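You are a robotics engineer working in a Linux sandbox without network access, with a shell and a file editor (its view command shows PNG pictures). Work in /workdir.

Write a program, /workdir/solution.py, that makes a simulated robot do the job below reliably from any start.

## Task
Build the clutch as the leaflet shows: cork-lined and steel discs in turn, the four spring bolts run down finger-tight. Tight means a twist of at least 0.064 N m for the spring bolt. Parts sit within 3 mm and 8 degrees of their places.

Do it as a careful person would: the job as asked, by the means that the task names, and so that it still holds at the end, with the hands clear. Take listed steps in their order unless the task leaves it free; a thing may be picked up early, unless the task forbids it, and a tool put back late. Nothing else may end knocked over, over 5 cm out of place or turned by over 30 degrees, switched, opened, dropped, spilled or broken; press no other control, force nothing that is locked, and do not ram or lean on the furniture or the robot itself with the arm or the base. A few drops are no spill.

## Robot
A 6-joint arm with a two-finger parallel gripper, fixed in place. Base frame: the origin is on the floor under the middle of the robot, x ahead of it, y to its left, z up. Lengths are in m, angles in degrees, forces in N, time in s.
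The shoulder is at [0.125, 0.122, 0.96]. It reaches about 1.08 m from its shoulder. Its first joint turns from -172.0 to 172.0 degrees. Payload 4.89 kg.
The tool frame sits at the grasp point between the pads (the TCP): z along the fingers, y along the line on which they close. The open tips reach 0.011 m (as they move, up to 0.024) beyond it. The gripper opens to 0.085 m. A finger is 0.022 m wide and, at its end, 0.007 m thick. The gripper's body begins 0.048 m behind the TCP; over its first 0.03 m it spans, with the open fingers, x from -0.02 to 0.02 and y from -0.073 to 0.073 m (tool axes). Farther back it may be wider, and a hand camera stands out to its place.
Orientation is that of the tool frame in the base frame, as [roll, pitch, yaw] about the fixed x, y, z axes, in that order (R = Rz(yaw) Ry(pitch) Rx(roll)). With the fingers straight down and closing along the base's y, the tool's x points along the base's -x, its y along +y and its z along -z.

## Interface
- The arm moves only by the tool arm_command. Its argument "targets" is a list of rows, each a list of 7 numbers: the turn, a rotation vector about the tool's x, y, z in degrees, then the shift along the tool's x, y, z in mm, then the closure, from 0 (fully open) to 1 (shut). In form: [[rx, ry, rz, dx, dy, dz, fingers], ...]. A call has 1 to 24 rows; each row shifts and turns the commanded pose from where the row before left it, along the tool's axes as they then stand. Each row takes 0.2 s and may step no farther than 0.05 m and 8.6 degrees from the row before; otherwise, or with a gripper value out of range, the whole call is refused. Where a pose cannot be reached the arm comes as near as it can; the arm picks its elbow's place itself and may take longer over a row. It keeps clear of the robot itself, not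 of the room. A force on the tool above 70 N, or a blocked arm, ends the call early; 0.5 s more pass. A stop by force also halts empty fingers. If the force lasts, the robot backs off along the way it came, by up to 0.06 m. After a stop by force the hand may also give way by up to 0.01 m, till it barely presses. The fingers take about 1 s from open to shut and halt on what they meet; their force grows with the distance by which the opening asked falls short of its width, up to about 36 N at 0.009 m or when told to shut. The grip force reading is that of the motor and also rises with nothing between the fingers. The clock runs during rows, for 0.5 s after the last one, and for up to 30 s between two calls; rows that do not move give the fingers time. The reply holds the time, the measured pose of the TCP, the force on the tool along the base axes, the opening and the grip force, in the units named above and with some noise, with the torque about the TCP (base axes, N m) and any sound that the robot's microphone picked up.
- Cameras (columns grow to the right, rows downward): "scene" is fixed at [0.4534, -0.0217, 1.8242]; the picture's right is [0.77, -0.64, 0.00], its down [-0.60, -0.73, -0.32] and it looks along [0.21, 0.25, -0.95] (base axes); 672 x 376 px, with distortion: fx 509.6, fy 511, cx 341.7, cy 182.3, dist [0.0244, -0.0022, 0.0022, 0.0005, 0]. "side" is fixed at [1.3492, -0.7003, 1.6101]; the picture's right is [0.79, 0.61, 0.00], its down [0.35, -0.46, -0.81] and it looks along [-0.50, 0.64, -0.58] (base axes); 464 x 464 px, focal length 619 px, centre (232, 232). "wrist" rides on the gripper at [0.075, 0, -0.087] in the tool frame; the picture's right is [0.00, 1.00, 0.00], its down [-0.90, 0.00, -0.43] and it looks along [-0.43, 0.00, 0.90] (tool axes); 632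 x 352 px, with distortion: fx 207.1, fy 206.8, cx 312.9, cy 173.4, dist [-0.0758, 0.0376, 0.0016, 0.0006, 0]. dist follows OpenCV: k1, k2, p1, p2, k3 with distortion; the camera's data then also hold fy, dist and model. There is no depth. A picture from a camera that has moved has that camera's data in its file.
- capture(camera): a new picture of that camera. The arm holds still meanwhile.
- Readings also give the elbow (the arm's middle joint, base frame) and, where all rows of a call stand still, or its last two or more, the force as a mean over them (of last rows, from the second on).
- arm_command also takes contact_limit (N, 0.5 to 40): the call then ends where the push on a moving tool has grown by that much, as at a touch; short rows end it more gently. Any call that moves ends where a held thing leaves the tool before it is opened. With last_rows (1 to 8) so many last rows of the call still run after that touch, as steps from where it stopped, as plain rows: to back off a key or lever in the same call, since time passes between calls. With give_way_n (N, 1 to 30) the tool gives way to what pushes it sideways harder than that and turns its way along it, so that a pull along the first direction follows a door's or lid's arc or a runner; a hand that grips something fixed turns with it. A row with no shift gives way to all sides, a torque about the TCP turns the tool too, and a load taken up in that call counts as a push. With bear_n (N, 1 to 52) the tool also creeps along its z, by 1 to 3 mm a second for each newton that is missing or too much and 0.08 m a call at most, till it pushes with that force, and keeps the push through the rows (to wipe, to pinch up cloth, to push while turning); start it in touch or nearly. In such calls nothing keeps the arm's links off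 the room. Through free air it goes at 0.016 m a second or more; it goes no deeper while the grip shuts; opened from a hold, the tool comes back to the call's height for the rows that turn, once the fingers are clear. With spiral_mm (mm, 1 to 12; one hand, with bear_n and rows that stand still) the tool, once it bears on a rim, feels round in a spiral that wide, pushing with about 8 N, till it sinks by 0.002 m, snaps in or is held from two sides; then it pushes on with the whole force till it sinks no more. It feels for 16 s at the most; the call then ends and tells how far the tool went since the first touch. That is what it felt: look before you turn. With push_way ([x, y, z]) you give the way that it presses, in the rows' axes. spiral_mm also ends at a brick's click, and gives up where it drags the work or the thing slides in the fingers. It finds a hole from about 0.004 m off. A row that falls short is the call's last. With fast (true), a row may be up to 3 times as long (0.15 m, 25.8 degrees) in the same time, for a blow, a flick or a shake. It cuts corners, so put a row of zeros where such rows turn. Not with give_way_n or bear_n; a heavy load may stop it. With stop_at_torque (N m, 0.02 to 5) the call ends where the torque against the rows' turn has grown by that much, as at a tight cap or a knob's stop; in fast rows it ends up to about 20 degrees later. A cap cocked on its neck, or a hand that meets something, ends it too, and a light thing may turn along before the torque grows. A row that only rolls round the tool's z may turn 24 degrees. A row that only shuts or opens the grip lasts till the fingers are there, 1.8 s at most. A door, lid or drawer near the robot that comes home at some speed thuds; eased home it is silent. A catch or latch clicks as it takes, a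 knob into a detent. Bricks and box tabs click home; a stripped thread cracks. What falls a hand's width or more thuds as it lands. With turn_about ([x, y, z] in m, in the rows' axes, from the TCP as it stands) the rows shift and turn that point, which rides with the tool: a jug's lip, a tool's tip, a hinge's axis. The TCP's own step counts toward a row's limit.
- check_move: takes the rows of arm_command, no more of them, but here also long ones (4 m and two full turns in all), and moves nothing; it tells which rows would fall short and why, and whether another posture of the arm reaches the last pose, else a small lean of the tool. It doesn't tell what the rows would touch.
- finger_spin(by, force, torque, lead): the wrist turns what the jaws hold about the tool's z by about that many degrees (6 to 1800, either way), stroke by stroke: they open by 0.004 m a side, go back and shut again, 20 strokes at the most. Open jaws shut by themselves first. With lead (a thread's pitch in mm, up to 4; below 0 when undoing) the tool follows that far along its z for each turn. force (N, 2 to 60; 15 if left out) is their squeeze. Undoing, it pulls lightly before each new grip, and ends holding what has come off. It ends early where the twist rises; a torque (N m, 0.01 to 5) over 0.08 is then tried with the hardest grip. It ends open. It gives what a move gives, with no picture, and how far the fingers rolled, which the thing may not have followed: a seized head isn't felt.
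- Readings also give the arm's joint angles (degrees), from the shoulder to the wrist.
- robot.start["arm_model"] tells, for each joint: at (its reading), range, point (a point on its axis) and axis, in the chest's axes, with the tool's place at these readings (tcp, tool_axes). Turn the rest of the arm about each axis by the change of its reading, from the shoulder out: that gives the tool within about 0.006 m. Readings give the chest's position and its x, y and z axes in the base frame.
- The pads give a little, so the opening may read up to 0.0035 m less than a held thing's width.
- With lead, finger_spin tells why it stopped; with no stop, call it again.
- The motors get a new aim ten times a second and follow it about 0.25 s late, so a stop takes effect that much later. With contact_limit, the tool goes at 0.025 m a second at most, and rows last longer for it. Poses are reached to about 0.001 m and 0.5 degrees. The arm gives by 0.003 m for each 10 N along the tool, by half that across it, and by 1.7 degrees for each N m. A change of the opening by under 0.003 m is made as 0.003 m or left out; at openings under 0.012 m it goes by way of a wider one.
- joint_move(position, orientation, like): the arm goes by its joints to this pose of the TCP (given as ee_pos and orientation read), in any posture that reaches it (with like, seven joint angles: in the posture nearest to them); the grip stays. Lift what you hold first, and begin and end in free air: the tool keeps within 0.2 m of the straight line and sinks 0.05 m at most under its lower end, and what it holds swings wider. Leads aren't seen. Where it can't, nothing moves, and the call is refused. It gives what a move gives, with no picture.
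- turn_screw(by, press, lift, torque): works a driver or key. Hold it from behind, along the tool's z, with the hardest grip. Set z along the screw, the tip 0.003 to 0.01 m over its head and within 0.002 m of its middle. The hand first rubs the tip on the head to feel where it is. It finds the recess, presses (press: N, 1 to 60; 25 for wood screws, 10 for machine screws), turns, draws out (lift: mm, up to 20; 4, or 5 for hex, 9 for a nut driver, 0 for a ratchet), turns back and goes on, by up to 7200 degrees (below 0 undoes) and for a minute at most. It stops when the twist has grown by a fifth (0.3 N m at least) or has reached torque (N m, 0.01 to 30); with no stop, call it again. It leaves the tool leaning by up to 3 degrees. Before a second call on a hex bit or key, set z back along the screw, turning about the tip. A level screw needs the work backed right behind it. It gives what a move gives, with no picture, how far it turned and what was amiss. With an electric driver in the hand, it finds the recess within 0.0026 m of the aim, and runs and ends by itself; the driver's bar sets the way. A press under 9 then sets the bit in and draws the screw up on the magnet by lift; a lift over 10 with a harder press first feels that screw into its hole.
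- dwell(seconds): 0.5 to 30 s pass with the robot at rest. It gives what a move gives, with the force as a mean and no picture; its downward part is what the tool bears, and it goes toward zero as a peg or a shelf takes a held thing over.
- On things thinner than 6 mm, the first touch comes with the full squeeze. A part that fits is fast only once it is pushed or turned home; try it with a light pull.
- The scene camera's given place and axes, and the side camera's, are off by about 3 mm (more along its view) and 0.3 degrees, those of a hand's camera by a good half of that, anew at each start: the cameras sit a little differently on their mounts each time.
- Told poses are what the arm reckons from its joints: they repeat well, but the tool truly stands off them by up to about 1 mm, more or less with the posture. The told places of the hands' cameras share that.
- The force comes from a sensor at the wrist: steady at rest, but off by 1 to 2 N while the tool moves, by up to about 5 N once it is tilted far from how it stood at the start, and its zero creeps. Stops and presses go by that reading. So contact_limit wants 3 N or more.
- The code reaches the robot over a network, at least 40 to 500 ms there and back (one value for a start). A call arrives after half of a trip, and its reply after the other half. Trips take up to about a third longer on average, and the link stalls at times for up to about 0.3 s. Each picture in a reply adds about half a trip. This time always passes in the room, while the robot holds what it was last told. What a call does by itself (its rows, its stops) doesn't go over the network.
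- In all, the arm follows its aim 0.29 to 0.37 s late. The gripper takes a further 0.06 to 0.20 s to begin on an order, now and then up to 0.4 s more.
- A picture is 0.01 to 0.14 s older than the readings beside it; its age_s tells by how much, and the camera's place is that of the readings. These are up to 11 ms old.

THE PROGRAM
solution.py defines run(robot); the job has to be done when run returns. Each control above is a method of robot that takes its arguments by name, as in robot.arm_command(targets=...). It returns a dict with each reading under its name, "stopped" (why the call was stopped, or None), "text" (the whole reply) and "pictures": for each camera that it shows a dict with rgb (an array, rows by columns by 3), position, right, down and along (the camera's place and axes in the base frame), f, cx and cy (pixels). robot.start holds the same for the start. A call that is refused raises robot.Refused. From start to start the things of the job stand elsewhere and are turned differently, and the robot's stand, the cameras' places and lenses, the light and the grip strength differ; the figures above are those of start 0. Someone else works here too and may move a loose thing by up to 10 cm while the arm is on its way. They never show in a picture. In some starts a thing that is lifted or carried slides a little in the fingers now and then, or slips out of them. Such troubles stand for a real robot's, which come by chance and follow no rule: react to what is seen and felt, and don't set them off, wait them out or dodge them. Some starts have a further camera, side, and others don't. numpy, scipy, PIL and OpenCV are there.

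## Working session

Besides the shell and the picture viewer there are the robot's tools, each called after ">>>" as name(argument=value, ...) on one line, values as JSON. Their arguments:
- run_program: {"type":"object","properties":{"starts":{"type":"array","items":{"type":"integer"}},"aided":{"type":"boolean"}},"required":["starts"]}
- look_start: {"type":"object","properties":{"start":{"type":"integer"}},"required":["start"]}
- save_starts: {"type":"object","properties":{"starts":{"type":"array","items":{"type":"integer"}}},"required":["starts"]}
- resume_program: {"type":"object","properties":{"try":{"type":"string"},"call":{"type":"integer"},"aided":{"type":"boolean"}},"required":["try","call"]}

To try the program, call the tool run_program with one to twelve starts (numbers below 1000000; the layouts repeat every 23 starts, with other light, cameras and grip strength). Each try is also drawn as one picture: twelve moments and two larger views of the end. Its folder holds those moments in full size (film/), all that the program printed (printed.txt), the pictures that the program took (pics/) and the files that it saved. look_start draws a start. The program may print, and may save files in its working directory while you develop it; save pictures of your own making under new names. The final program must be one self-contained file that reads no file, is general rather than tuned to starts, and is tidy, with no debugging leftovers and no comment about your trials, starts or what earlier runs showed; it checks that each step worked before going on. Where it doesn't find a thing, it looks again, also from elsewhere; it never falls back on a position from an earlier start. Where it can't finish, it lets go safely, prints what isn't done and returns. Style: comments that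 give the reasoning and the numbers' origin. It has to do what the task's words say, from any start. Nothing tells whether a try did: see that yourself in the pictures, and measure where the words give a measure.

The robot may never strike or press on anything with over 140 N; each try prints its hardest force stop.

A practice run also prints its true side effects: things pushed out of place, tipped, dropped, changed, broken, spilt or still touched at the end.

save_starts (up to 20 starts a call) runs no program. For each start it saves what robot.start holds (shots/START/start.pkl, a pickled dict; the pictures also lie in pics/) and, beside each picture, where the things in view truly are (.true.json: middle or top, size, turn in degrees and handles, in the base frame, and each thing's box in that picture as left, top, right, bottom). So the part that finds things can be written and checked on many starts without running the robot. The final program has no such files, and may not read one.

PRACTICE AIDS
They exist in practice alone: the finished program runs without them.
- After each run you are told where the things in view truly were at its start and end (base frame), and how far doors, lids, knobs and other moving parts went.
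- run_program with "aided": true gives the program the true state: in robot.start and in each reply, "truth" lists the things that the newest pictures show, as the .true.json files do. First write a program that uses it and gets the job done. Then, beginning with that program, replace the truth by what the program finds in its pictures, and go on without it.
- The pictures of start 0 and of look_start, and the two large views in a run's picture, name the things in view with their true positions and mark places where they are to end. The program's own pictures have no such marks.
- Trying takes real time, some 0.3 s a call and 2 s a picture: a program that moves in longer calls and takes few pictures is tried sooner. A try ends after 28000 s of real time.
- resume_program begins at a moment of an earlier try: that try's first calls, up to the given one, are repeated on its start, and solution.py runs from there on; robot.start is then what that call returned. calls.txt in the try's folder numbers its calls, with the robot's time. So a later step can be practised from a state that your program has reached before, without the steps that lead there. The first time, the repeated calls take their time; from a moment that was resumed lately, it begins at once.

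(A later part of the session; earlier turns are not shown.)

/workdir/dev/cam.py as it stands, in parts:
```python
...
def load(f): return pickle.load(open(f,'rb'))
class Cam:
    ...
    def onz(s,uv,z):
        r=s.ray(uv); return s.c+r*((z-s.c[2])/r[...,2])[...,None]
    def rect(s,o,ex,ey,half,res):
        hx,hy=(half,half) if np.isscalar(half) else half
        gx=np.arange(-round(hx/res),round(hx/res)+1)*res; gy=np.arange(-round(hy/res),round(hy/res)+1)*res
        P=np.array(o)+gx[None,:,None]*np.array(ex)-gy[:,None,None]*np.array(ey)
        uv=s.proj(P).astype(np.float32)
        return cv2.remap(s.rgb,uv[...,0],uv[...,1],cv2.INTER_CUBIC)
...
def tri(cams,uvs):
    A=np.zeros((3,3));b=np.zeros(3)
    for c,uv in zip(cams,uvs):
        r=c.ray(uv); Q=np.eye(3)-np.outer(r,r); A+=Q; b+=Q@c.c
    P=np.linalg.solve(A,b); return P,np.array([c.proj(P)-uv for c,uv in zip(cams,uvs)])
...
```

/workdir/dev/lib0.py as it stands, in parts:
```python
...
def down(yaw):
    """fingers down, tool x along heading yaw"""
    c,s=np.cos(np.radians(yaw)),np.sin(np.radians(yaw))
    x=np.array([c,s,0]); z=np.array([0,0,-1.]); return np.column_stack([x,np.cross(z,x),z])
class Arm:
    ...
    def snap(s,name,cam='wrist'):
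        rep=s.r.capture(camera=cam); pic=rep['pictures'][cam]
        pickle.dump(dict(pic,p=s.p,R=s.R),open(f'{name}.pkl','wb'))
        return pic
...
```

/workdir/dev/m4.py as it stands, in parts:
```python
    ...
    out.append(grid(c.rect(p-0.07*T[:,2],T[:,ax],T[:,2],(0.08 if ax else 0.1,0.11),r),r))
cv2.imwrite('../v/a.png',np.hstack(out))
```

View /workdir/v/a.png

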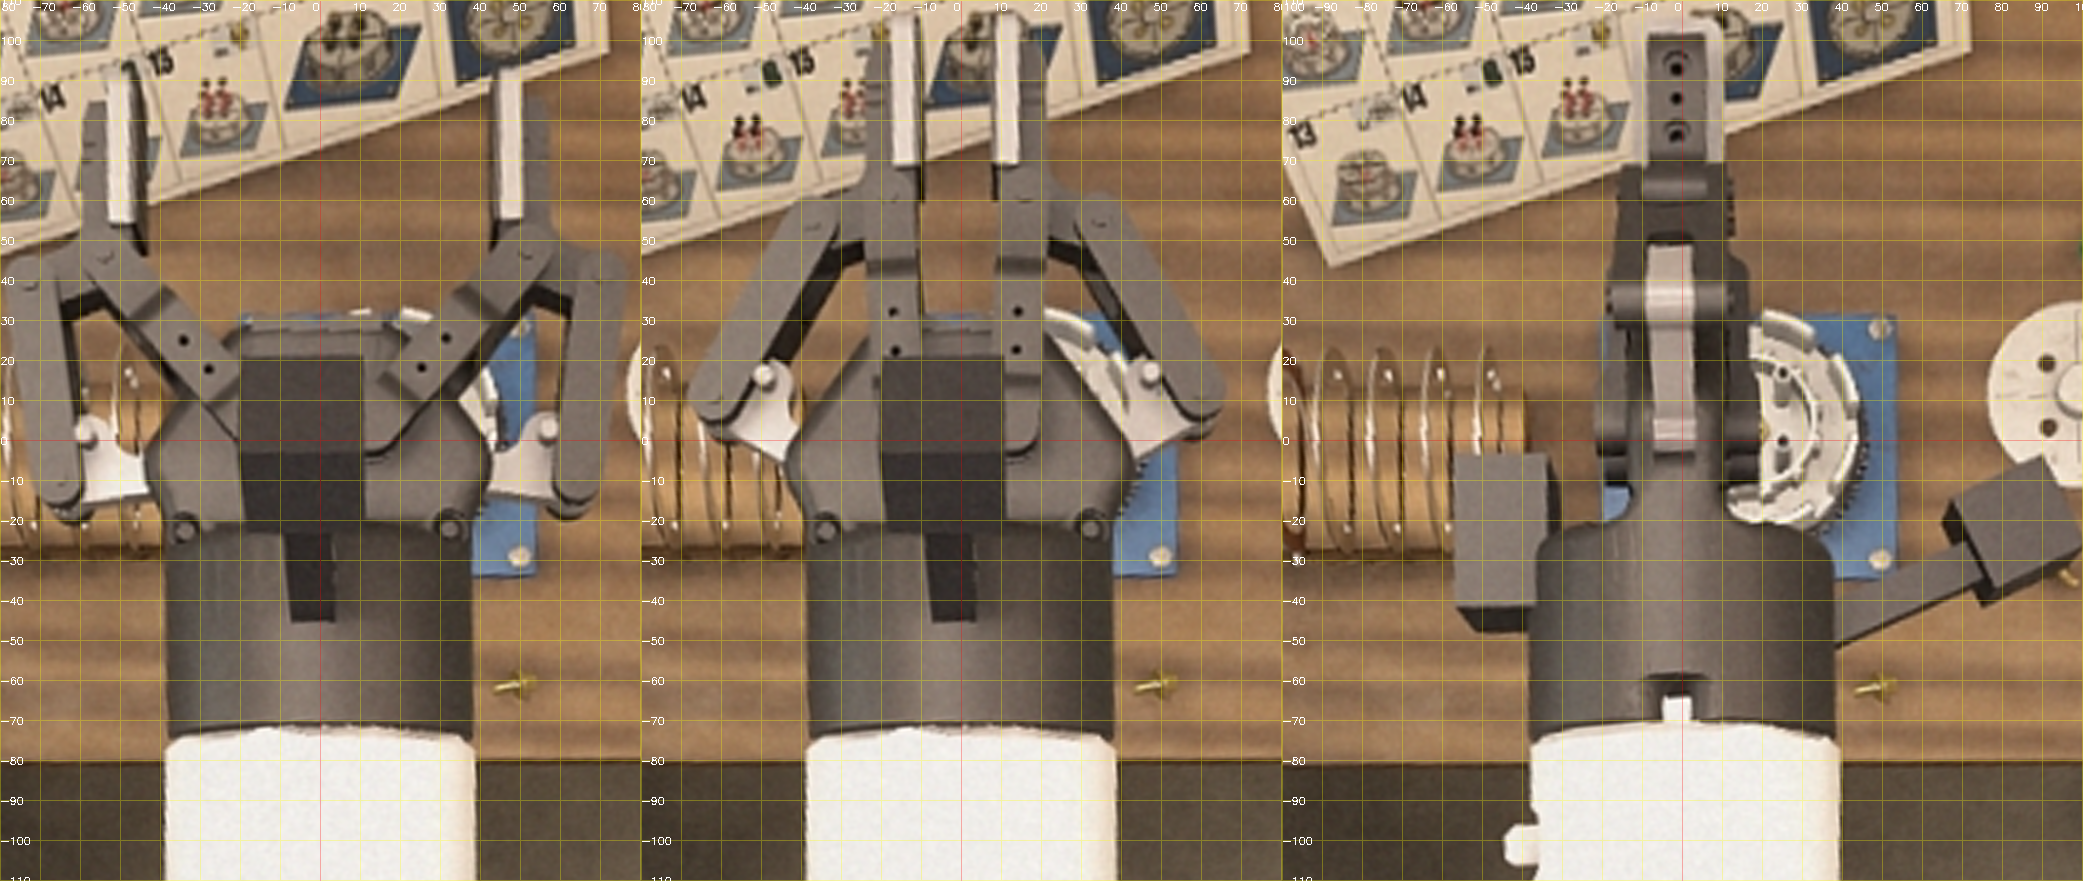

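```bash
cd /workdir
cd dev; cat > truth.py <<'EOF'
import json,numpy as np
def things(s):
    seen={}
    for c in ['scene','side','wrist']:
        try: d=json.load(open(f'/workdir/shots/{s%23}/pics/000_{c}.true.json'))
        except: continue
        for t in d['things']: seen[(t['name'],tuple(t['centre']))]=t
    return list(seen.values())
def bench(s):
    T=things(s)
    ck=np.array([t['centre'] for t in T if t['name'].startswith('cork')]); st=np.array([t['centre'] for t in T if t['name'].startswith('steel')])
    u=st.mean(0)-ck.mean(0); a=np.radians(round(np.degrees(np.arctan2(u[1],u[0]))/45)*45); u=np.array([np.cos(a),np.sin(a),0]); v=np.array([-u[1],u[0],0])
    o=np.vstack([ck,st]).mean(0); o[2]=0
    return o,u,v
EOF
cat > m5.py <<'EOF'
from cam import *
from truth import *
ims=[]
for s in range(23):
    st=load(f'../shots/{s}/start.pkl'); o,u,v=bench(s)
    im=Cam(st['pictures']['scene']).rect(o+0.3*u+0.06*v+0.755*Z,u,v,(0.48,0.28),0.002)[:,:,::-1].copy()
    for k in range(-1,8): cv2.line(im,(int(240+(k*.1-.3)/.002),0),(int(240+(k*.1-.3)/.002),6),(0,255,255))
    for k in range(-2,4): cv2.line(im,(0,int(140-(k*.1-.06)/.002)),(480,int(140-(k*.1-.06)/.002)),(0,255,255)) if k in(0,2) else 0
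    cv2.putText(im,str(s),(5,25),0,.8,(0,255,255),2); ims.append(im)
ims.append(im*0)
cv2.imwrite('../v/a.png',np.vstack([np.hstack(ims[r*4:r*4+4]) for r in range(6)]))
st=load('../shots/0/start.pkl'); o,u,v=bench(0); a,b=Cam(st['pictures']['scene']),Cam(st['pictures']['side'])
def sd(x,y): return np.array([x/4+140-.4,y/4+80-.4])
def sc(x,y): return np.array([x/6+200-.4,y/6-.4])
for n,p,q in [('tl',sc(50,77),sd(755,17)),('bl',sc(285,848),sd(528,432)),('br',sc(1363,618),sd(910,805))]:
    P,e=tri([a,b],[p,q]); print(n,(P-o)@u,(P-o)@v,P[2],e.ravel())
for n,q,z in [('foot',sd(1185,712),.75),('blk',sd(205,1112),.78),('blk',sd(690,1068),.78),('blk',sd(704,1122),.78),('blk',sd(210,1170),.78),('blkfoot',sd(213,1200),.75),('h1',sd(255,1136),.78),('h2',sd(354,1127),.78),('h5',sd(648,1098),.78)]:
    P=b.onz(q,np.array(z)); print(n,((P-o)@u).round(4),((P-o)@v).round(4))
EOF
python3 m5.py
```

```text
tl -0.038500814244035425 0.27734782741305325 1.0223266414920424 [ 0.0138  1.5875  0.9553 -0.682 ]
bl 0.010684817313485643 0.13513074965804187 0.7625217148253376 [-0.0134  0.7881  0.6139 -0.2861]
br 0.41097096691352564 0.26889317314488953 0.7626009599356058 [-0.0638  0.8628  0.8394 -0.423 ]
foot 0.3382 0.452
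blk 0.5995 -0.1212
blk 0.6007 0.1014
blk 0.6339 0.0999
blk 0.6339 -0.1216
blkfoot 0.6247 -0.1207
h1 0.6167 -0.1002
h2 0.617 -0.0559
h5 0.6165 0.0782
```

View /workdir/v/a.png

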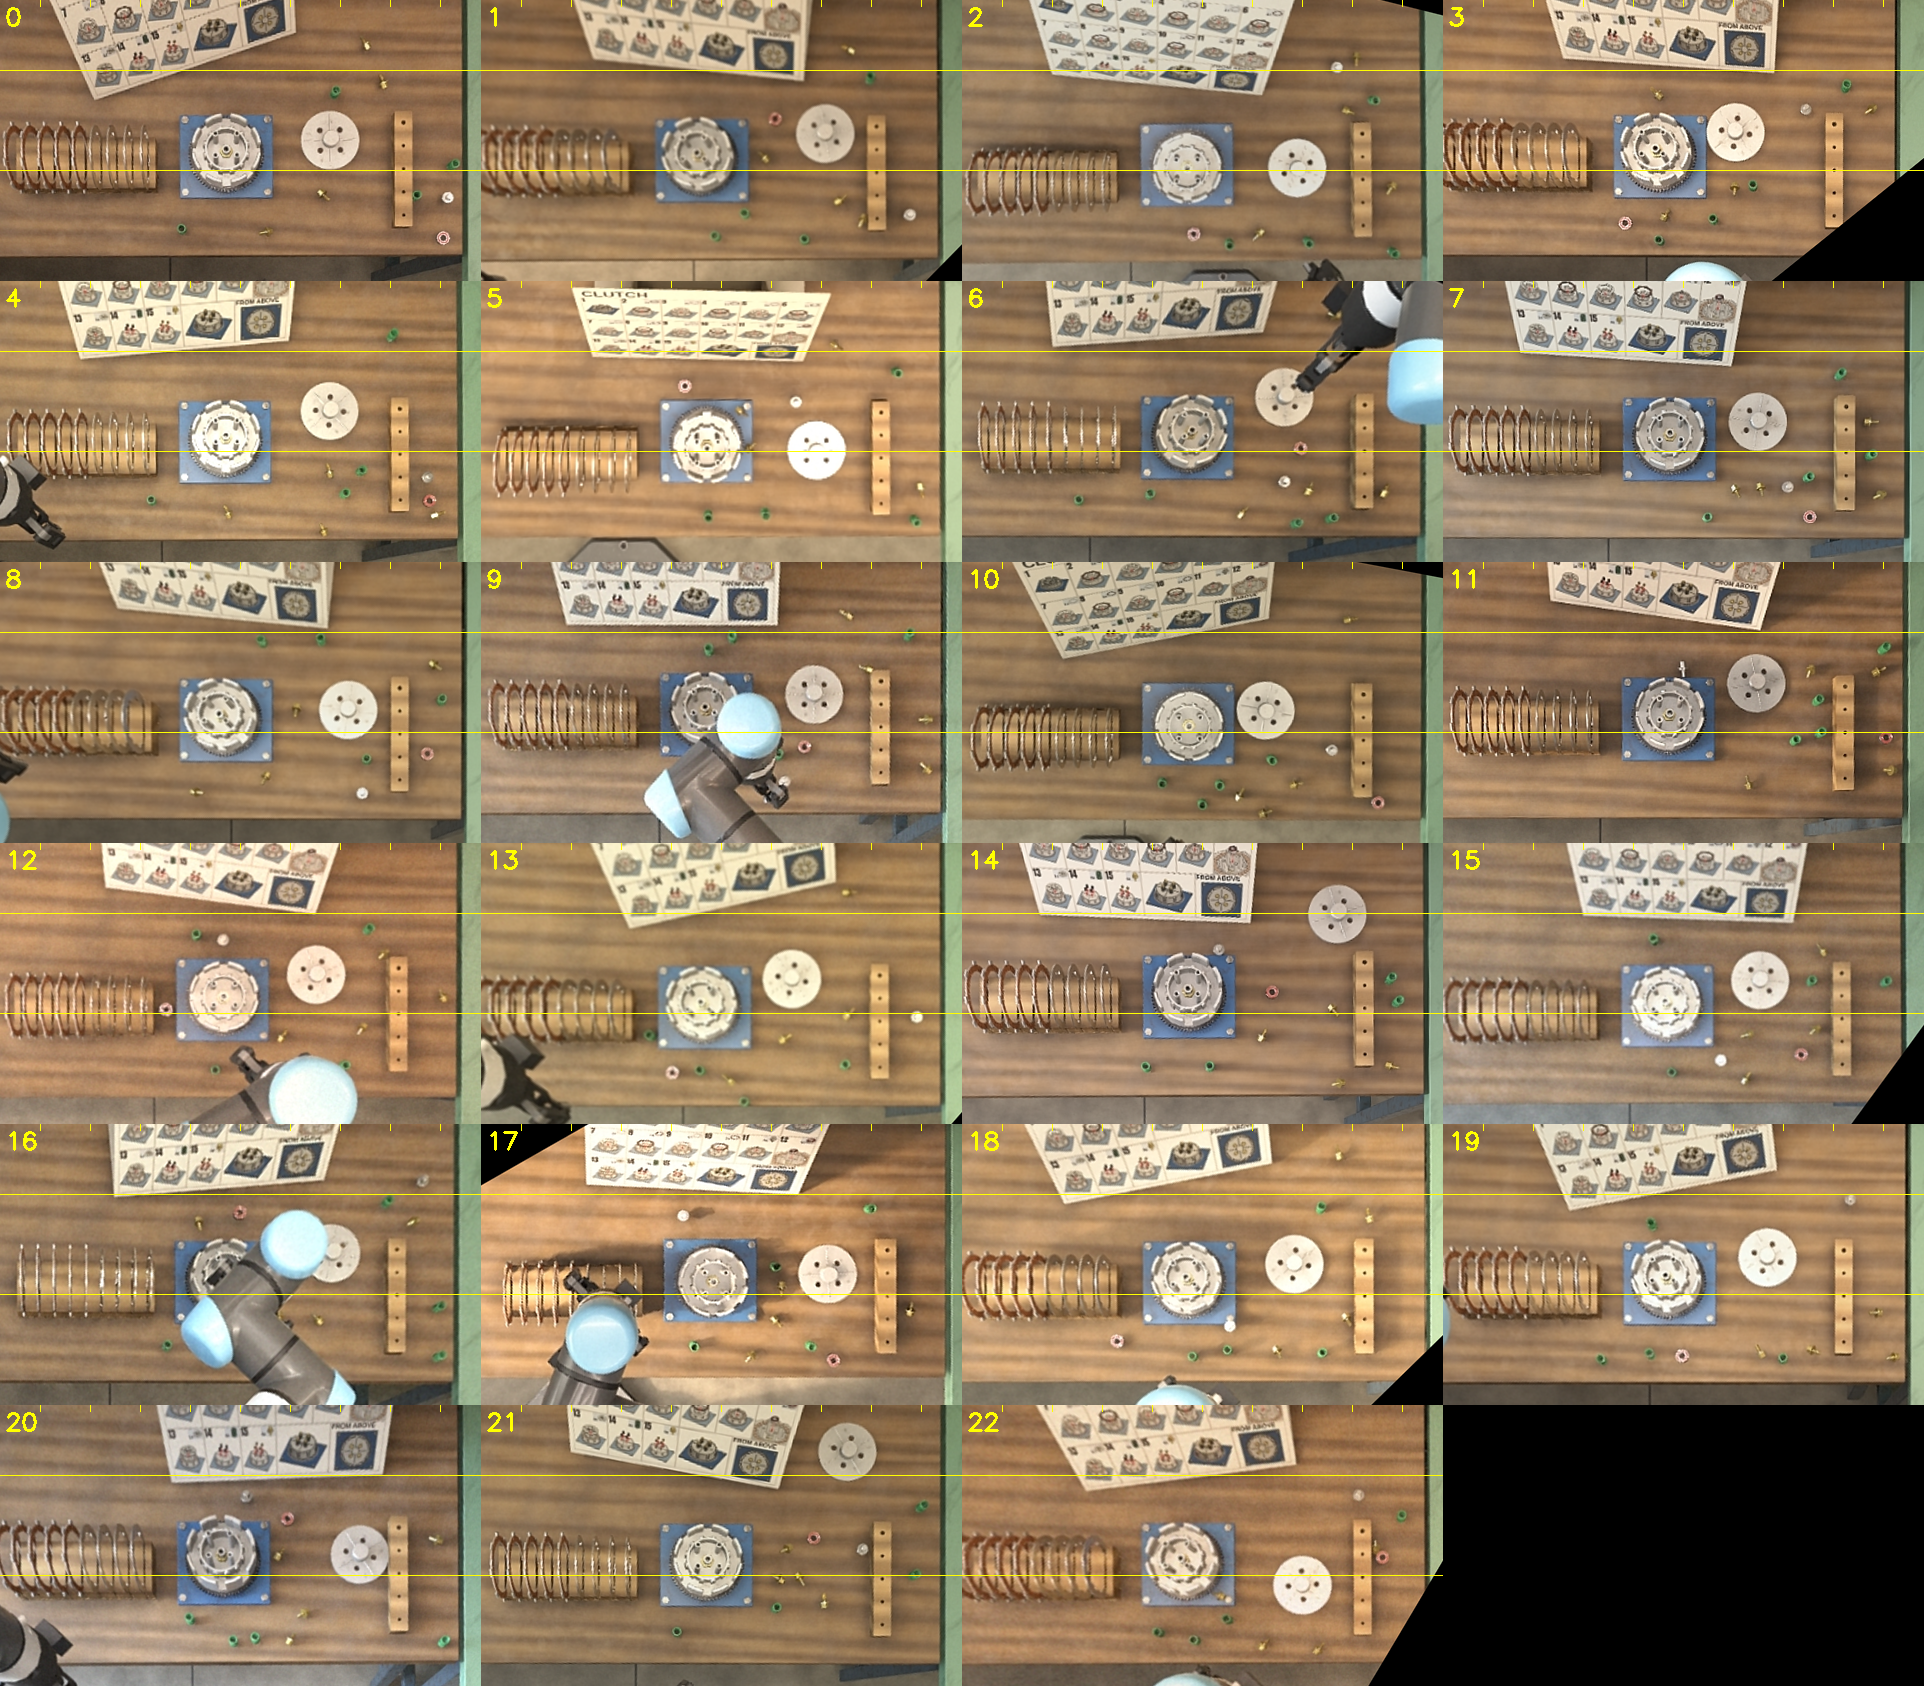

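```bash
cd /workdir
cat > dev/s1_core.py <<'EOF'
import itertools

import cv2
import numpy as np
from scipy import ndimage, optimize
from scipy.spatial.transform import Rotation

MM = 0.001
EX, EY, UP = np.eye(3)


class GiveUp(Exception):
    """A step cannot be finished."""


class Lost(Exception):
    """The held part has left the fingers, or sits in them so badly that it was put down."""


# ---------------------------------------------------------------- geometry

def unit(vector):
    return np.asarray(vector, float) / np.linalg.norm(vector)


def heading(degrees):
    return np.array([np.cos(np.radians(degrees)), np.sin(np.radians(degrees)), 0.0])


def azimuth(vector):
    return np.degrees(np.arctan2(vector[1], vector[0]))


def wrap(angle, period=360.0):
    return (angle + period / 2) % period - period / 2


def frame(origin=(0, 0, 0), axes=np.eye(3)):
    pose = np.eye(4)
    pose[:3, :3], pose[:3, 3] = axes, origin
    return pose


def turn(axis, degrees):
    return frame(axes=Rotation.from_rotvec(unit(axis) * np.radians(degrees)).as_matrix())


def shift(x=0.0, y=0.0, z=0.0):
    return frame((x, y, z))


def frame_zx(origin, z_axis, x_hint):
    z_axis = unit(z_axis)
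    y_axis = unit(np.cross(z_axis, x_hint))
    return frame(origin, np.column_stack([np.cross(y_axis, z_axis), y_axis, z_axis]))


def level(origin, yaw=0.0):
    return frame_zx(origin, UP, heading(yaw))


def downward(origin, yaw):
    """Fingers straight down, with the camera's side of the hand toward `yaw`."""
    return frame_zx(origin, -UP, heading(yaw))


def inverse(pose):
    return frame(-pose[:3, :3].T @ pose[:3, 3], pose[:3, :3].T)


def apply(pose, points):
    return np.asarray(points, float) @ pose[:3, :3].T + pose[:3, 3]


def moved(pose, offset):
    return frame(pose[:3, 3] + offset, pose[:3, :3])


def nudge(six):
    """The small motion given as a shift (m) and a rotation vector (rad)."""
    return frame(six[:3], Rotation.from_rotvec(six[3:6]).as_matrix())


def as_six(pose):
    return np.r_[pose[:3, 3], Rotation.from_matrix(pose[:3, :3]).as_rotvec()]


def straight(start, end, step, turn_step=8.0):
    """Poses along the straight way from start (left out) to end."""
    six = as_six(inverse(start) @ end)
    count = int(np.ceil(max(np.linalg.norm(six[:3]) / step, np.degrees(np.linalg.norm(six[3:])) / turn_step, 1)))
    return [start @ nudge(six * k / count) for k in range(1, count + 1)]


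def circle(radius, count, z=0.0, phase=0.0):
    angles = np.radians(phase) + np.arange(count) * 2 * np.pi / count
    return np.column_stack([radius * np.cos(angles), radius * np.sin(angles), np.full(count, z)])


# ---------------------------------------------------------------- the hand's shape

FULL_OPENING = 85.3 * MM
PAD_HALF_WIDTH = 11 * MM


def tip_reach(opening):
    """How far the finger tips stand beyond the TCP. They swing on 57 mm links: 11 mm open, 24 mm shut."""
    sag = 57.15 - np.sqrt(57.15 ** 2 - (opening / MM / 2 - 4.9) ** 2)
    return (24 - 0.92 * sag) * MM


def hand_spheres(opening):
    """Rows of x, y, z and radius that cover the hand in the tool frame, measured in mm on pictures of it."""
    half, tip = opening / MM / 2, tip_reach(opening) / MM
    knuckle = np.array([0, 55.5 + 0.24 * half, -70 - 0.45 * half])
    elbow = np.array([0, half + 22, tip - 54])
    finger = [(x, half + 3.5, tip - back, 3.5) for x in (-8, -4, 0, 4, 8) for back in (3, 9, 16, 24, 32)]
    finger += [(x, half + 9, tip - back, 4) for x in (-4, 4) for back in (11, 18, 26, 34)]
    finger += [(x, half + 8, tip - 46, 10) for x in (-8, 8)]
    finger += [(x, *(elbow + (knuckle - elbow) * part)[1:], 10) for x in (-7, 7) for part in (0, 0.25, 0.5, 0.75, 1)]
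    finger += [(x, half / 2 + 9, -50, 11) for x in (-9, 9)] + [(0, 24, -68, 20), (0, 26, -90, 20)]
    body = [(0, 0, -66, 20), (-45, 0, -92, 20), (-45, 0, -112, 20), (85, 0, -98, 24), (58, 0, -118, 12)]
    body += [(0, 0, z, 41) for z in range(-125, -250, -20)]
    return np.array(finger + [(x, -y, z, r) for x, y, z, r in finger] + body) * MM


def place_spheres(pose, spheres):
    return np.column_stack([apply(pose, spheres[:, :3]), spheres[:, 3]])


class Solid:
    """A box standing on the plane z = 0 of its frame; rounding its upright edges fully makes a cylinder."""

    def __init__(self, pose, half_x, half_y, height, rounding=0.0):
        self.pose, self.local = pose, inverse(pose)
        self.half, self.height, self.rounding = np.array([half_x, half_y]), height, rounding

    @classmethod
    def cylinder(cls, foot, radius, height):
        return cls(frame(foot), radius, radius, height, radius)

    def distance(self, points):
        local = apply(self.local, points)
        out = np.abs(local[..., :2]) - self.half + self.rounding
        side = np.linalg.norm(np.maximum(out, 0), axis=-1) + np.minimum(out.max(axis=-1), 0) - self.rounding
        over = np.abs(local[..., 2] - self.height / 2) - self.height / 2
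        return np.hypot(np.maximum(side, 0), np.maximum(over, 0)) + np.minimum(np.maximum(side, over), 0)


def clearance(spheres, solids):
    return min(((solid.distance(spheres[:, :3]) - spheres[:, 3]).min() for solid in solids), default=1.0)


# ---------------------------------------------------------------- the arm

class Kinematics:
    """Closed-form model of the six-joint arm, elbow up, with its lengths read from the robot's own model."""

    REAL_JOINTS = [0, 1, 3, 4, 5, 6]  # the third of the seven readings never moves

    def __init__(self, start):
        model = start["arm_model"]
        points, axes = (np.array(model[key])[self.REAL_JOINTS] for key in ("point", "axis"))
        self.limits = np.array(model["range"])[self.REAL_JOINTS]
        self.shoulder = np.array([*points[0, :2], points[1, 2]]) + start["chest position"]
        side = axes[1]
        self.upper, self.fore = (np.linalg.norm(np.cross(points[k + 1] - points[k], side)) for k in (1, 2))
        self.offset = (points[4] - points[0]) @ side
        self.wrist = (points[3] - points[5]) @ axes[4]
        self.tool = (model["tcp"] - points[4]) @ axes[5]

    def chain(self, joints):
        """The elbow, the first wrist joint, the wrist's corner, its centre, and the tool's pose."""
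        base, lift, bend, pitch, swing, roll = np.radians(joints)
        ahead, side = np.array([np.cos(base), np.sin(base), 0]), np.array([-np.sin(base), np.cos(base), 0])
        elbow = self.shoulder + self.upper * (np.sin(lift) * ahead + np.cos(lift) * UP)
        first = elbow + self.fore * (np.sin(lift + bend) * ahead + np.cos(lift + bend) * UP)
        slope = lift + bend - pitch
        link, normal = np.cos(slope) * ahead - np.sin(slope) * UP, np.sin(slope) * ahead + np.cos(slope) * UP
        corner = first + self.offset * side
        centre = corner + self.wrist * link
        z_axis, across = np.cos(swing) * side - np.sin(swing) * normal, np.cos(swing) * normal + np.sin(swing) * side
        x_axis, y_axis = -np.cos(roll) * link + np.sin(roll) * across, np.sin(roll) * link + np.cos(roll) * across
        pose = frame(centre + self.tool * z_axis, np.column_stack([x_axis, y_axis, z_axis]))
        return elbow, first, corner, centre, pose

    def pose(self, joints):
        return self.chain(joints)[-1]

    def link_spheres(self, joints):
        elbow, first, corner, centre, _ = self.chain(joints)
        parts = [(elbow, first, 6, 0.055), (first, corner, 3, 0.06), (corner, centre, 3, 0.06)]
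        return np.vstack([np.column_stack([np.linspace(a, b, n), np.full(n, r)]) for a, b, n, r in parts])

    def solve(self, pose, margin=4.0):
        """Joint angles for this pose, `margin` degrees inside their ranges, or None."""
        z_axis = pose[:3, 2]
        centre = pose[:3, 3] - self.tool * z_axis - self.shoulder
        if np.hypot(*centre[:2]) < 1.5 * self.offset:
            return None
        base = np.arctan2(centre[1], centre[0]) - np.arcsin(self.offset / np.hypot(*centre[:2]))
        ahead, side = np.array([np.cos(base), np.sin(base), 0]), np.array([-np.sin(base), np.cos(base), 0])
        swing = np.arccos(np.clip(z_axis @ side, -1, 1))
        if np.sin(swing) < 0.17:  # within 10 degrees of the wrist's singular posture
            return None
        normal = (np.cos(swing) * side - z_axis) / np.sin(swing)
        slope = np.arctan2(normal @ ahead, normal[2])
        link = np.cos(slope) * ahead - np.sin(slope) * UP
        out, high = (centre - self.wrist * link) @ ahead, (centre - self.wrist * link)[2]
        cosine = (out ** 2 + high ** 2 - self.upper ** 2 - self.fore ** 2) / (2 * self.upper * self.fore)
        if abs(cosine) > np.cos(np.radians(8 + margin)):  # a nearly straight elbow follows poorly
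            return None
        bend = np.arccos(cosine)
        lift = np.arctan2(out, high) - np.arctan2(self.fore * np.sin(bend), self.upper + self.fore * cosine)
        roll = np.arctan2(pose[:3, 1] @ link, -pose[:3, 0] @ link)
        joints = np.degrees([base, lift, bend, lift + bend - slope, swing, roll])
        inside = (joints > self.limits[:, 0] + margin) & (joints < self.limits[:, 1] - margin)
        return joints if inside.all() else None


class Arm:
    """Turns poses into rows, and keeps track of the commanded pose from which the rows count."""

    def __init__(self, robot):
        self.robot, self.kinematics = robot, Kinematics(robot.start)
        self.closure = 1 - min(robot.start["grip_width"] / FULL_OPENING, 1)
        self.holding = False
        self.random = np.random.default_rng(0)
        self.read(robot.start)
        self.anchor()

    def read(self, reply):
        self.reply = reply
        self.pose = frame(reply["ee_pos"], Rotation.from_euler("xyz", reply["orientation"], degrees=True).as_matrix())
        self.joints = np.array(reply["joint angles"])[Kinematics.REAL_JOINTS]
        self.force, self.width = np.array(reply["contact_force"]), reply["grip_width"]
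        return reply

    def anchor(self):
        """After a stop the commanded pose is known only from the readings."""
        self.aim, self.moves_since_anchor = self.pose, 0

    def send(self, poses, closure=None, **options):
        """Runs through the poses; returns why the arm stopped early, or None."""
        self.closure = self.closure if closure is None else float(closure)
        rows, last = [], self.aim
        for pose in poses:
            six = as_six(inverse(last) @ pose)
            rows.append([*np.degrees(six[3:]).tolist(), *(six[:3] / MM).tolist(), self.closure])
            last = pose
        self.aim = last
        for first in range(0, len(rows), 24):
            stopped = self.read(self.robot.arm_command(targets=rows[first:first + 24], **options))["stopped"]
            if stopped:
                self.anchor()
                return stopped
        return None

    def glide(self, poses, **options):
        """A move through free air: the reading then refines the estimate of the commanded pose."""
        stopped = self.send(poses, **options)
        if not stopped:
            self.moves_since_anchor += 1
            error = as_six(inverse(self.aim) @ self.pose)
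            beyond_rounding = np.abs(error[:3]).max() > 1.2 * MM or np.abs(error[3:]).max() > np.radians(0.7)
            self.aim = self.aim @ nudge(error * (0.8 if beyond_rounding else max(0.5 / self.moves_since_anchor, 0.1)))
        return stopped

    def line(self, pose, step=30 * MM, **options):
        return self.glide(straight(self.aim, pose, step), **options)

    def settle(self, pose, error_of, tolerance, tries=8):
        """Moves are rounded to about a millimetre; a small detour with a turn in it rounds them anew."""
        for attempt in range(tries):
            if error_of(self.pose) < tolerance * (1 + attempt / tries):
                return
            detour = moved(pose, 2 * MM * UP) @ turn(self.random.normal(size=3), 2.0)
            self.glide(straight(self.aim, moved(detour, self.random.uniform(-2, 2, 3) * [MM, MM, 0]), 30 * MM) + [pose])

    def open_to(self, opening):
        self.send([self.aim], closure=np.clip(1 - opening / FULL_OPENING, 0, 1))

    def rest_force(self):
        return np.array(self.read(self.robot.dwell(seconds=0.5))["contact_force"])


# ---------------------------------------------------------------- pictures

class View:
    """A picture with its camera; `mount` corrects the camera's told pose, in the camera's own axes."""

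    def __init__(self, picture, mount=np.eye(4)):
        self.rgb = np.asarray(picture["rgb"], np.float32)
        left, _, right = np.linalg.svd(np.column_stack([picture["right"], picture["down"], picture["along"]]))
        self.told = frame(picture["position"], left @ right)
        self.focal = np.array([picture["f"], picture.get("fy", picture["f"])])
        self.centre = np.array([picture["cx"], picture["cy"]])
        self.distortion = np.array(picture.get("dist", np.zeros(5)), float)
        self.remount(mount)

    def remount(self, mount):
        self.pose = self.told @ mount
        self.local, self.position = inverse(self.pose), self.pose[:3, 3]

    def project(self, points):
        local = apply(self.local, points)
        depth = np.maximum(local[..., 2], 1e-3)
        x, y = np.clip(local[..., 0] / depth, -3, 3), np.clip(local[..., 1] / depth, -3, 3)
        k1, k2, p1, p2, k3 = self.distortion
        r2 = x * x + y * y
        gain = 1 + r2 * (k1 + r2 * (k2 + r2 * k3))
        bent = np.stack([x * gain + 2 * p1 * x * y + p2 * (r2 + 2 * x * x),
                         y * gain + p1 * (r2 + 2 * y * y) + 2 * p2 * x * y], axis=-1)
        return bent * self.focal + self.centre

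    def rays(self, pixels):
        pixels = np.asarray(pixels, float)
        matrix = np.array([[self.focal[0], 0, self.centre[0]], [0, self.focal[1], self.centre[1]], [0, 0, 1]])
        flat = cv2.undistortPoints(pixels.reshape(-1, 1, 2), matrix, self.distortion).reshape(-1, 2)
        return (np.column_stack([flat, np.ones(len(flat))]) @ self.pose[:3, :3].T).reshape(*pixels.shape[:-1], 3)

    def at_height(self, pixels, z):
        rays = self.rays(pixels)
        return self.position + rays * ((z - self.position[2]) / rays[..., 2:])

    def sample(self, points, image=None):
        """The picture's (or a like-sized image's) values where these points appear; NaN outside it."""
        image = self.rgb if image is None else image
        pixels = self.project(points)
        coordinates = [pixels[..., 1], pixels[..., 0]]
        if image.ndim == 2:
            return ndimage.map_coordinates(image, coordinates, order=1, cval=np.nan)
        layers = [ndimage.map_coordinates(image[..., k], coordinates, order=1, cval=np.nan) for k in range(3)]
        return np.stack(layers, axis=-1)


class Patch:
    """A grid on the plane z = 0 of a frame, for redrawing pictures as seen square to that plane."""

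    def __init__(self, pose, half_x, half_y, cell):
        self.pose, self.cell = pose, cell
        self.x, self.y = np.meshgrid(*(np.arange(-round(h / cell), round(h / cell) + 1) * cell for h in (half_x, half_y)))
        self.points = apply(pose, np.stack([self.x, self.y, 0 * self.x], axis=-1))

    def point(self, row, column):
        return apply(self.pose, (self.x[0, 0] + column * self.cell, self.y[0, 0] + row * self.cell, 0))


def peak(image):
    """Row and column of the highest value, between the cells, and that value."""
    row, column = np.unravel_index(np.argmax(image), image.shape)
    near = np.pad(image, 1, mode="edge")[row:row + 3, column:column + 3]
    steps = [(a - c) / min(2 * (a - 2 * b + c), -1e-12) for a, b, c in (near[:, 1], near[1])]
    return row + steps[0], column + steps[1], image[row, column]


def correlate(image, template, mask=None):
    """Normalised correlation of the template, centred on each cell of the image."""
    image = np.where(np.isnan(image), np.nanmean(image) if np.isfinite(image).any() else 0, image).astype(np.float32)
    weight = np.ones_like(template, np.float32) if mask is None else mask.astype(np.float32)
    weight = weight / weight.sum()
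    template = template - (template * weight).sum()
    template = (template / np.sqrt((template ** 2 * weight).sum())).astype(np.float32)
    image = image - image.mean()
    spread = cv2.filter2D(image ** 2, -1, weight) - cv2.filter2D(image, -1, weight) ** 2
    return cv2.filter2D(image, -1, template * weight) / np.sqrt(np.maximum(spread, 0) + 0.02 * image.var() + 1e-9)
EOF
cat > dev/t_kin.py <<'EOF'
exec(open('s1_core.py').read())
import pickle
np.set_printoptions(precision=4,suppress=True)
for s in [0,2,9]:
    st=pickle.load(open(f'../shots/{s}/start.pkl','rb')); k=Kinematics(st)
    print(k.shoulder,k.upper,k.fore,k.offset,k.wrist,k.tool)
    q=np.array(st['joint angles'])[k.REAL_JOINTS]; T=k.pose(q); print(T[:3,3],st['ee_pos'],k.solve(T)-q)
for q in [[11.3,40,63.4,81.9,104.1,-31.1],[-24.5, 39.5, 137.2, 212.6, 32.4, -49.5],[56.5, 23.9, 98.9, 116.3, 118.9, 103.2]]:
    T=k.pose(q); print(T[:3,3],Rotation.from_matrix(T[:3,:3]).as_euler('xyz',degrees=True),k.solve(T))
print([round(tip_reach(w*MM)/MM,1) for w in (0,10,30,50,70,85.3)])
EOF
cd dev; python3 t_kin.py
```

```text
[ 0.0599 -0.0001  0.96  ] 0.425006969909327 0.39207276766860455 0.13403322 0.09998535999999998 0.24205222999999998
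[ 0.5132 -0.0907  1.034 ] [0.5132, -0.0907, 1.0344] [0. 0. 0. 0. 0. 0.]
[0.0598 0.     0.9598] 0.4250122480625918 0.39200145656486846 0.13405218000000002 0.09996326000000004 0.24210634
[ 0.3714 -0.403   1.1208] [0.3715, -0.4031, 1.1214] [-0. -0.  0.  0.  0. -0.]
[0.0599 0.0001 0.96  ] 0.42501032875230704 0.39198756695922393 0.13401064 0.09996850999999998 0.24203747999999997
[0.5758 0.1158 1.04  ] [0.5758, 0.1159, 1.0398] [-0.  0.  0.  0.  0. -0.]
[0.6939 0.2033 0.9397] [-179.6968  -25.5248 -134.9786] [ 11.3  40.   63.4  81.9 104.1 -31.1]
[0.6096 0.1214 0.8502] [-179.776    64.2754 -134.6627] [-24.5  39.5 137.2 212.6  32.4 -49.5]
[0.3642 0.4907 0.9144] [-179.9629   29.5603  134.9864] [ 56.5  23.9  98.9 116.3 118.9 103.2]
[np.float64(23.8), np.float64(24.0), np.float64(23.2), np.float64(20.6), np.float64(16.1), np.float64(10.9)]
```

```bash
cd /workdir/dev; cat > s2_kit.py <<'EOF'


# ---------------------------------------------------------------- the kit's fixed parts
# Sizes were triangulated from close pictures. Heights count from the bench top; the kit's frame stands on the
# bench under the basket's middle, x along the base's long side.

BENCH_GUESS = 0.75  # only a seed for the first look; the calibration measures the height
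BASE_HALF, BASE_TOP = (90 * MM, 80 * MM), 8 * MM
GEAR_RADIUS, GEAR_TOP = 75 * MM, 26 * MM
BASKET_RADIUS, BASKET_FLOOR, BASKET_TOP = 65 * MM, 34 * MM, 61 * MM
HUB_TOP, SHAFT_TOP, POST_TOP = 58 * MM, 55 * MM, 81 * MM
POSTS = circle(28 * MM, 4, POST_TOP, 45)
BORES = np.vstack([POSTS, (0, 0, SHAFT_TOP)])


def brightness(rgb):
    return np.log(rgb.mean(axis=-1) + 12)


def blueness(rgb):
    return np.log((rgb[..., 2] + 12) / (rgb[..., 0] + 12))


def soft_disc(x, y, radius, blur):
    return np.clip((radius - np.hypot(x, y)) / blur + 0.5, 0, 1)


def base_candidates(view, bench):
    """Likely frames of the kit in a distant picture: a blue oblong with a grey round in its middle."""
    patch = Patch(frame((0, 0, bench + BASE_TOP)), 1.2, 1.2, 5 * MM)
    blue = np.nan_to_num(np.clip(view.sample(patch.points, blueness(view.rgb)) * 3 - 0.3, 0, 1)).astype(np.float32)
    grid = Patch(frame(), 0.15, 0.15, 5 * MM)
    yaws, scores = np.arange(0, 180, 5), []
    for yaw in yaws:
        local = apply(turn(UP, -yaw), grid.points)
        out = np.max(np.abs(local[..., :2]) - BASE_HALF, axis=-1)
        radius = np.hypot(grid.x, grid.y)
        zones = [(out < 0) & (radius > GEAR_RADIUS + 5 * MM), (out > 5 * MM) & (out < 30 * MM), radius < 50 * MM]
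        template = sum(weight * zone / zone.sum() for weight, zone in zip((1, -2, -0.5), zones))
        scores.append(cv2.filter2D(blue, -1, template.astype(np.float32)))
    best, found = np.max(scores, axis=0), []
    while best.max() > 0.25 and len(found) < 3:
        row, column, score = peak(best)
        yaw = yaws[np.argmax([image[round(row), round(column)] for image in scores])]
        found.append((score, level(patch.point(row, column) - BASE_TOP * UP, yaw)))
        best[np.linalg.norm(patch.points - patch.point(row, column), axis=-1) < 0.1] = 0
    return found


def bore_response(view, patch, radius=3 * MM, rim=5 * MM):
    """How much each cell of the patch looks like a dark bore in a light rim."""
    grid = Patch(frame(), rim, rim, patch.cell)
    template = -soft_disc(grid.x, grid.y, radius, 1 * MM)
    return correlate(view.sample(patch.points, brightness(view.rgb)), template, np.hypot(grid.x, grid.y) < rim - 0.3 * MM)


def find_bore(view, guess, reach, **sizes):
    """The middle of the bore near `guess`, at the height of the guess, and how well it matches."""
    patch = Patch(frame(guess), reach + 7 * MM, reach + 7 * MM, 0.2 * MM)
    row, column, score = peak(np.where(np.hypot(patch.x, patch.y) < reach, bore_response(view, patch, **sizes), -1))
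    return patch.point(row, column), score


def match_posts(view, kit):
    """The kit's frame shifted and turned to where this close picture shows the four posts, and the match."""
    patch = Patch(kit @ shift(z=POST_TOP), 70 * MM, 70 * MM, 0.5 * MM)
    response, best = bore_response(view, patch), (-1, kit)
    for yaw in range(-15, 16):
        cells = np.round(apply(turn(UP, yaw), POSTS)[:, :2] / patch.cell).astype(int)
        each = np.array([np.roll(response, (-y, -x), axis=(0, 1)) for x, y in cells])
        score = (each.mean(axis=0) + each.min(axis=0)) / 2
        row, column, value = peak(np.where(np.hypot(patch.x, patch.y) < 35 * MM, score, -1))
        if value > best[0]:
            best = value, level(patch.point(row, column) - POST_TOP * UP, azimuth(kit[:3, 0]) + yaw)
    return best


def calibrate(views, kit):
    """Fits the hand camera's mount and the kit's frame together to the five bores as seen from all sides.

    Returns both and the remaining error in pixels. The mount is told to within about 2 mm and 0.2 degrees.
    """
    mount = np.eye(4)

    def model(unknown):
        return nudge(unknown[:6]), kit @ nudge(np.r_[unknown[6:9], 0, 0, unknown[9]])

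    def errors(unknown):
        trial_mount, trial_kit = model(unknown)
        for view in views:
            view.remount(trial_mount)
        misses = [(view.project(apply(trial_kit, bore)) - pixel) / 0.2 for view, bore, pixel in sightings]
        return np.r_[np.ravel(misses), unknown[:3] / (2 * MM), unknown[3:6] / np.radians(0.25)]

    for reach in (6 * MM, 2 * MM):
        sightings = []
        for view in views:
            guess = match_posts(view, kit)[1] if reach > 3 * MM else kit
            for bore in BORES:
                point, score = find_bore(view, apply(guess, bore), reach)
                if score > 0.7:
                    sightings.append((view, bore, view.project(point)))
        if len(sightings) < 3 * len(views):
            return mount, kit, np.inf
        fit = optimize.least_squares(errors, np.r_[as_six(mount), np.zeros(4)], x_scale=1e-3, loss="soft_l1")
        error = 0.2 * np.median(np.abs(errors(fit.x)[:-6]))
        mount, kit = model(fit.x)
    return mount, kit, error
EOF
cat > common.py <<'EOF'
import glob,pickle,json,sys,time,os
for f in sorted(glob.glob('/workdir/dev/s[0-9]*_*.py')): exec(compile(open(f).read(),f,'exec'))
from truth import things,bench
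np.set_printoptions(precision=4,suppress=True,linewidth=160)
def load(f): return pickle.load(open(f,'rb'))
def pic(run,n,cam='wrist'):
    d=glob.glob(f'/workdir/runs/{run}*')[0] if not os.path.isdir(str(run)) else run
    p=json.load(open(f'{d}/pics/{n:03d}_{cam}.json')); p['rgb']=cv2.imread(f'{d}/pics/{n:03d}_{cam}.png')[:,:,::-1]; return p
def tile(ims,cols,out='/workdir/v/a.png'):
    ims=[np.clip(np.nan_to_num(i),0,255).astype(np.uint8) for i in ims]
    ims=[np.dstack([i]*3) if i.ndim==2 else i[:,:,::-1] for i in ims]
    h=max(i.shape[0] for i in ims); w=max(i.shape[1] for i in ims)
    ims=[cv2.copyMakeBorder(np.ascontiguousarray(i),0,h-i.shape[0]+2,0,w-i.shape[1]+2,0) for i in ims]
    while len(ims)%cols: ims.append(ims[0]*0)
    cv2.imwrite(out,np.vstack([np.hstack(ims[i:i+cols]) for i in range(0,len(ims),cols)]))
def label(im,t):
    im=np.ascontiguousarray(np.clip(np.nan_to_num(im),0,255).astype(np.uint8)); cv2.putText(im,str(t),(3,14),0,0.45,(255,255,0),1); return im
EOF
cat > t_cal.py <<'EOF'
from common import *
for s in range(23):
    st=load(f'../shots/{s}/start.pkl'); o,u,v=bench(s); B=o+.271*u+.018*v
    t=time.time(); c=base_candidates(View(st['pictures']['scene']),.75)
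    print(s,[(round(float(a),2),((k[:2,3]-B[:2])*1000).round().tolist(),int(wrap(azimuth(k[:3,0])-azimuth(u),180))) for a,k in c],round(time.time()-t,1))
kit=level((0.685,0.195,0.75),-40)
for name,fs in [('yaw',glob.glob('../runs/005_start0/cal_*.pkl')),('tilt',[f'../runs/004_start0/{n}.pkl' for n in ['b0','b30','b55','bu45']]),('all',glob.glob('../runs/005_start0/cal_*.pkl')+[f'../runs/004_start0/{n}.pkl' for n in ['b0','b30','b55','bu45']])]:
    views=[View(load(f)) for f in fs]; t=time.time()
    m,k,e=calibrate(views,kit); print(name,as_six(m)[:3]*1000,np.degrees(as_six(m)[3:]),k[:3,3],azimuth(k[:3,0]),e,time.time()-t)
for f,vw in zip(fs,views):
    print(f[-16:],' '.join(str(((inverse(k)@np.r_[p,1])[:2]*1000-b[:2]*1000).round(2))+f'{s:.2f}' for b in BORES for p,s in [find_bore(vw,apply(k,b),2*MM)]))
EOF
python3 t_cal.py
```

```text
0 [(0.53, [7.0, 7.0], 0)] 0.4
1 [(0.49, [-5.0, 9.0], 0)] 0.4
2 [(0.29, [-3.0, 7.0], 0)] 0.4
3 [(0.36, [-6.0, 20.0], 0)] 0.4
4 [(0.47, [-2.0, 2.0], 0)] 0.4
5 [] 0.4
6 [(0.55, [8.0, -6.0], 0), (0.31, [-263.0, -439.0], 0)] 0.4
7 [(0.78, [6.0, 5.0], 0)] 0.4
8 [(0.38, [3.0, 6.0], 0)] 0.4
9 [(0.39, [12.0, 11.0], 0)] 0.4
10 [(0.45, [-1.0, -0.0], 0)] 0.4
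11 [(0.75, [5.0, 6.0], 0)] 0.4
12 [] 0.4
13 [] 0.4
14 [(0.81, [13.0, 10.0], 0)] 0.4
15 [(0.34, [-5.0, 0.0], 0)] 0.4
16 [(0.29, [0.0, 10.0], 0)] 0.4
17 [(0.57, [12.0, 2.0], 0)] 0.4
18 [(0.37, [5.0, 2.0], 0)] 0.5
19 [(0.49, [3.0, 2.0], 0)] 0.4
20 [(0.81, [2.0, 8.0], 0)] 0.4
21 [(0.49, [1.0, 4.0], 0)] 0.4
22 [] 0.4
yaw [ 0.2593 -0.0347 -0.1387] [-0.4093  0.1765  0.0711] [0.682  0.2008 0.7504] -45.16109803943909 0.18735715501190953 1.4749197959899902
tilt [ 0.6119 -1.0811 -0.8994] [-0.8514  0.0958 -0.0925] [0.6817 0.2011 0.7515] -45.06495793128261 0.10210321166206882 0.7854304313659668
all [ 0.5263  0.3806 -1.1461] [-0.4277  0.0587 -0.0584] [0.682  0.2009 0.7516] -45.06446530311278 0.1958990640494278 2.090790033340454
/cal_225_900.pkl [ 0.25 -0.11]0.95 [0.39 0.01]0.93 [ 0.37 -0.01]0.94 [0.21 0.04]0.95 [ 0.43 -0.86]0.89
/cal_315_865.pkl [ 0.07 -0.14]0.97 [-0.02  0.17]0.96 [-0.01  0.18]0.95 [ 0.21 -0.03]0.94 [ 0.94 -0.3 ]0.71
0/cal_45_900.pkl [-0.04  0.2 ]0.95 [-0.08  0.11]0.93 [0.   0.27]0.94 [-0.27  0.37]0.93 [0.69 0.44]0.84
/cal_225_865.pkl [-0.16 -0.18]0.94 [ 0.01 -0.18]0.95 [-0.03  0.07]0.96 [-0.04 -0.06]0.95 [ 0.19 -1.61]0.82
/cal_135_865.pkl [0.04 0.18]0.93 [-0.04  0.01]0.97 [ 0.11 -0.02]0.95 [0.27 0.05]0.94 [-1.    0.16]0.76
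/cal_135_900.pkl [ 0.51 -0.3 ]0.95 [ 0.26 -0.29]0.96 [ 0.25 -0.21]0.96 [ 0.37 -0.24]0.93 [-0.21 -0.15]0.78
/cal_315_900.pkl [-0.14 -0.34]0.96 [-0.19 -0.26]0.94 [-0.32 -0.2 ]0.94 [-0.04 -0.31]0.95 [ 0.69 -0.26]0.80
0/cal_45_865.pkl [0.01 0.17]0.96 [-0.08  0.07]0.86 [-0.11 -0.07]0.93 [-0.07  0.12]0.94 [0.5  0.06]0.87
04_start0/b0.pkl [0.08 0.14]0.96 [0.04 0.12]0.94 [0.03 0.19]0.96 [0.18 0.09]0.93 [-0.02 -0.16]0.89
4_start0/b30.pkl [-0.22  0.13]0.90 [-0.15  0.03]0.92 [-0.3   0.09]0.93 [-0.22  0.14]0.93 [-0.11 -0.93]0.86
4_start0/b55.pkl [-0.44  0.06]0.81 [ 0.   -0.26]0.79 [-0.17  0.19]0.92 [-0.36  0.31]0.93 [-0.42 -1.7 ]0.92
_start0/bu45.pkl [-0.4   0.17]0.93 [-1.02  0.38]0.90 [-0.28  0.29]0.90 [-0.51  0.03]0.93 [ 1.08 -0.24]0.88
```

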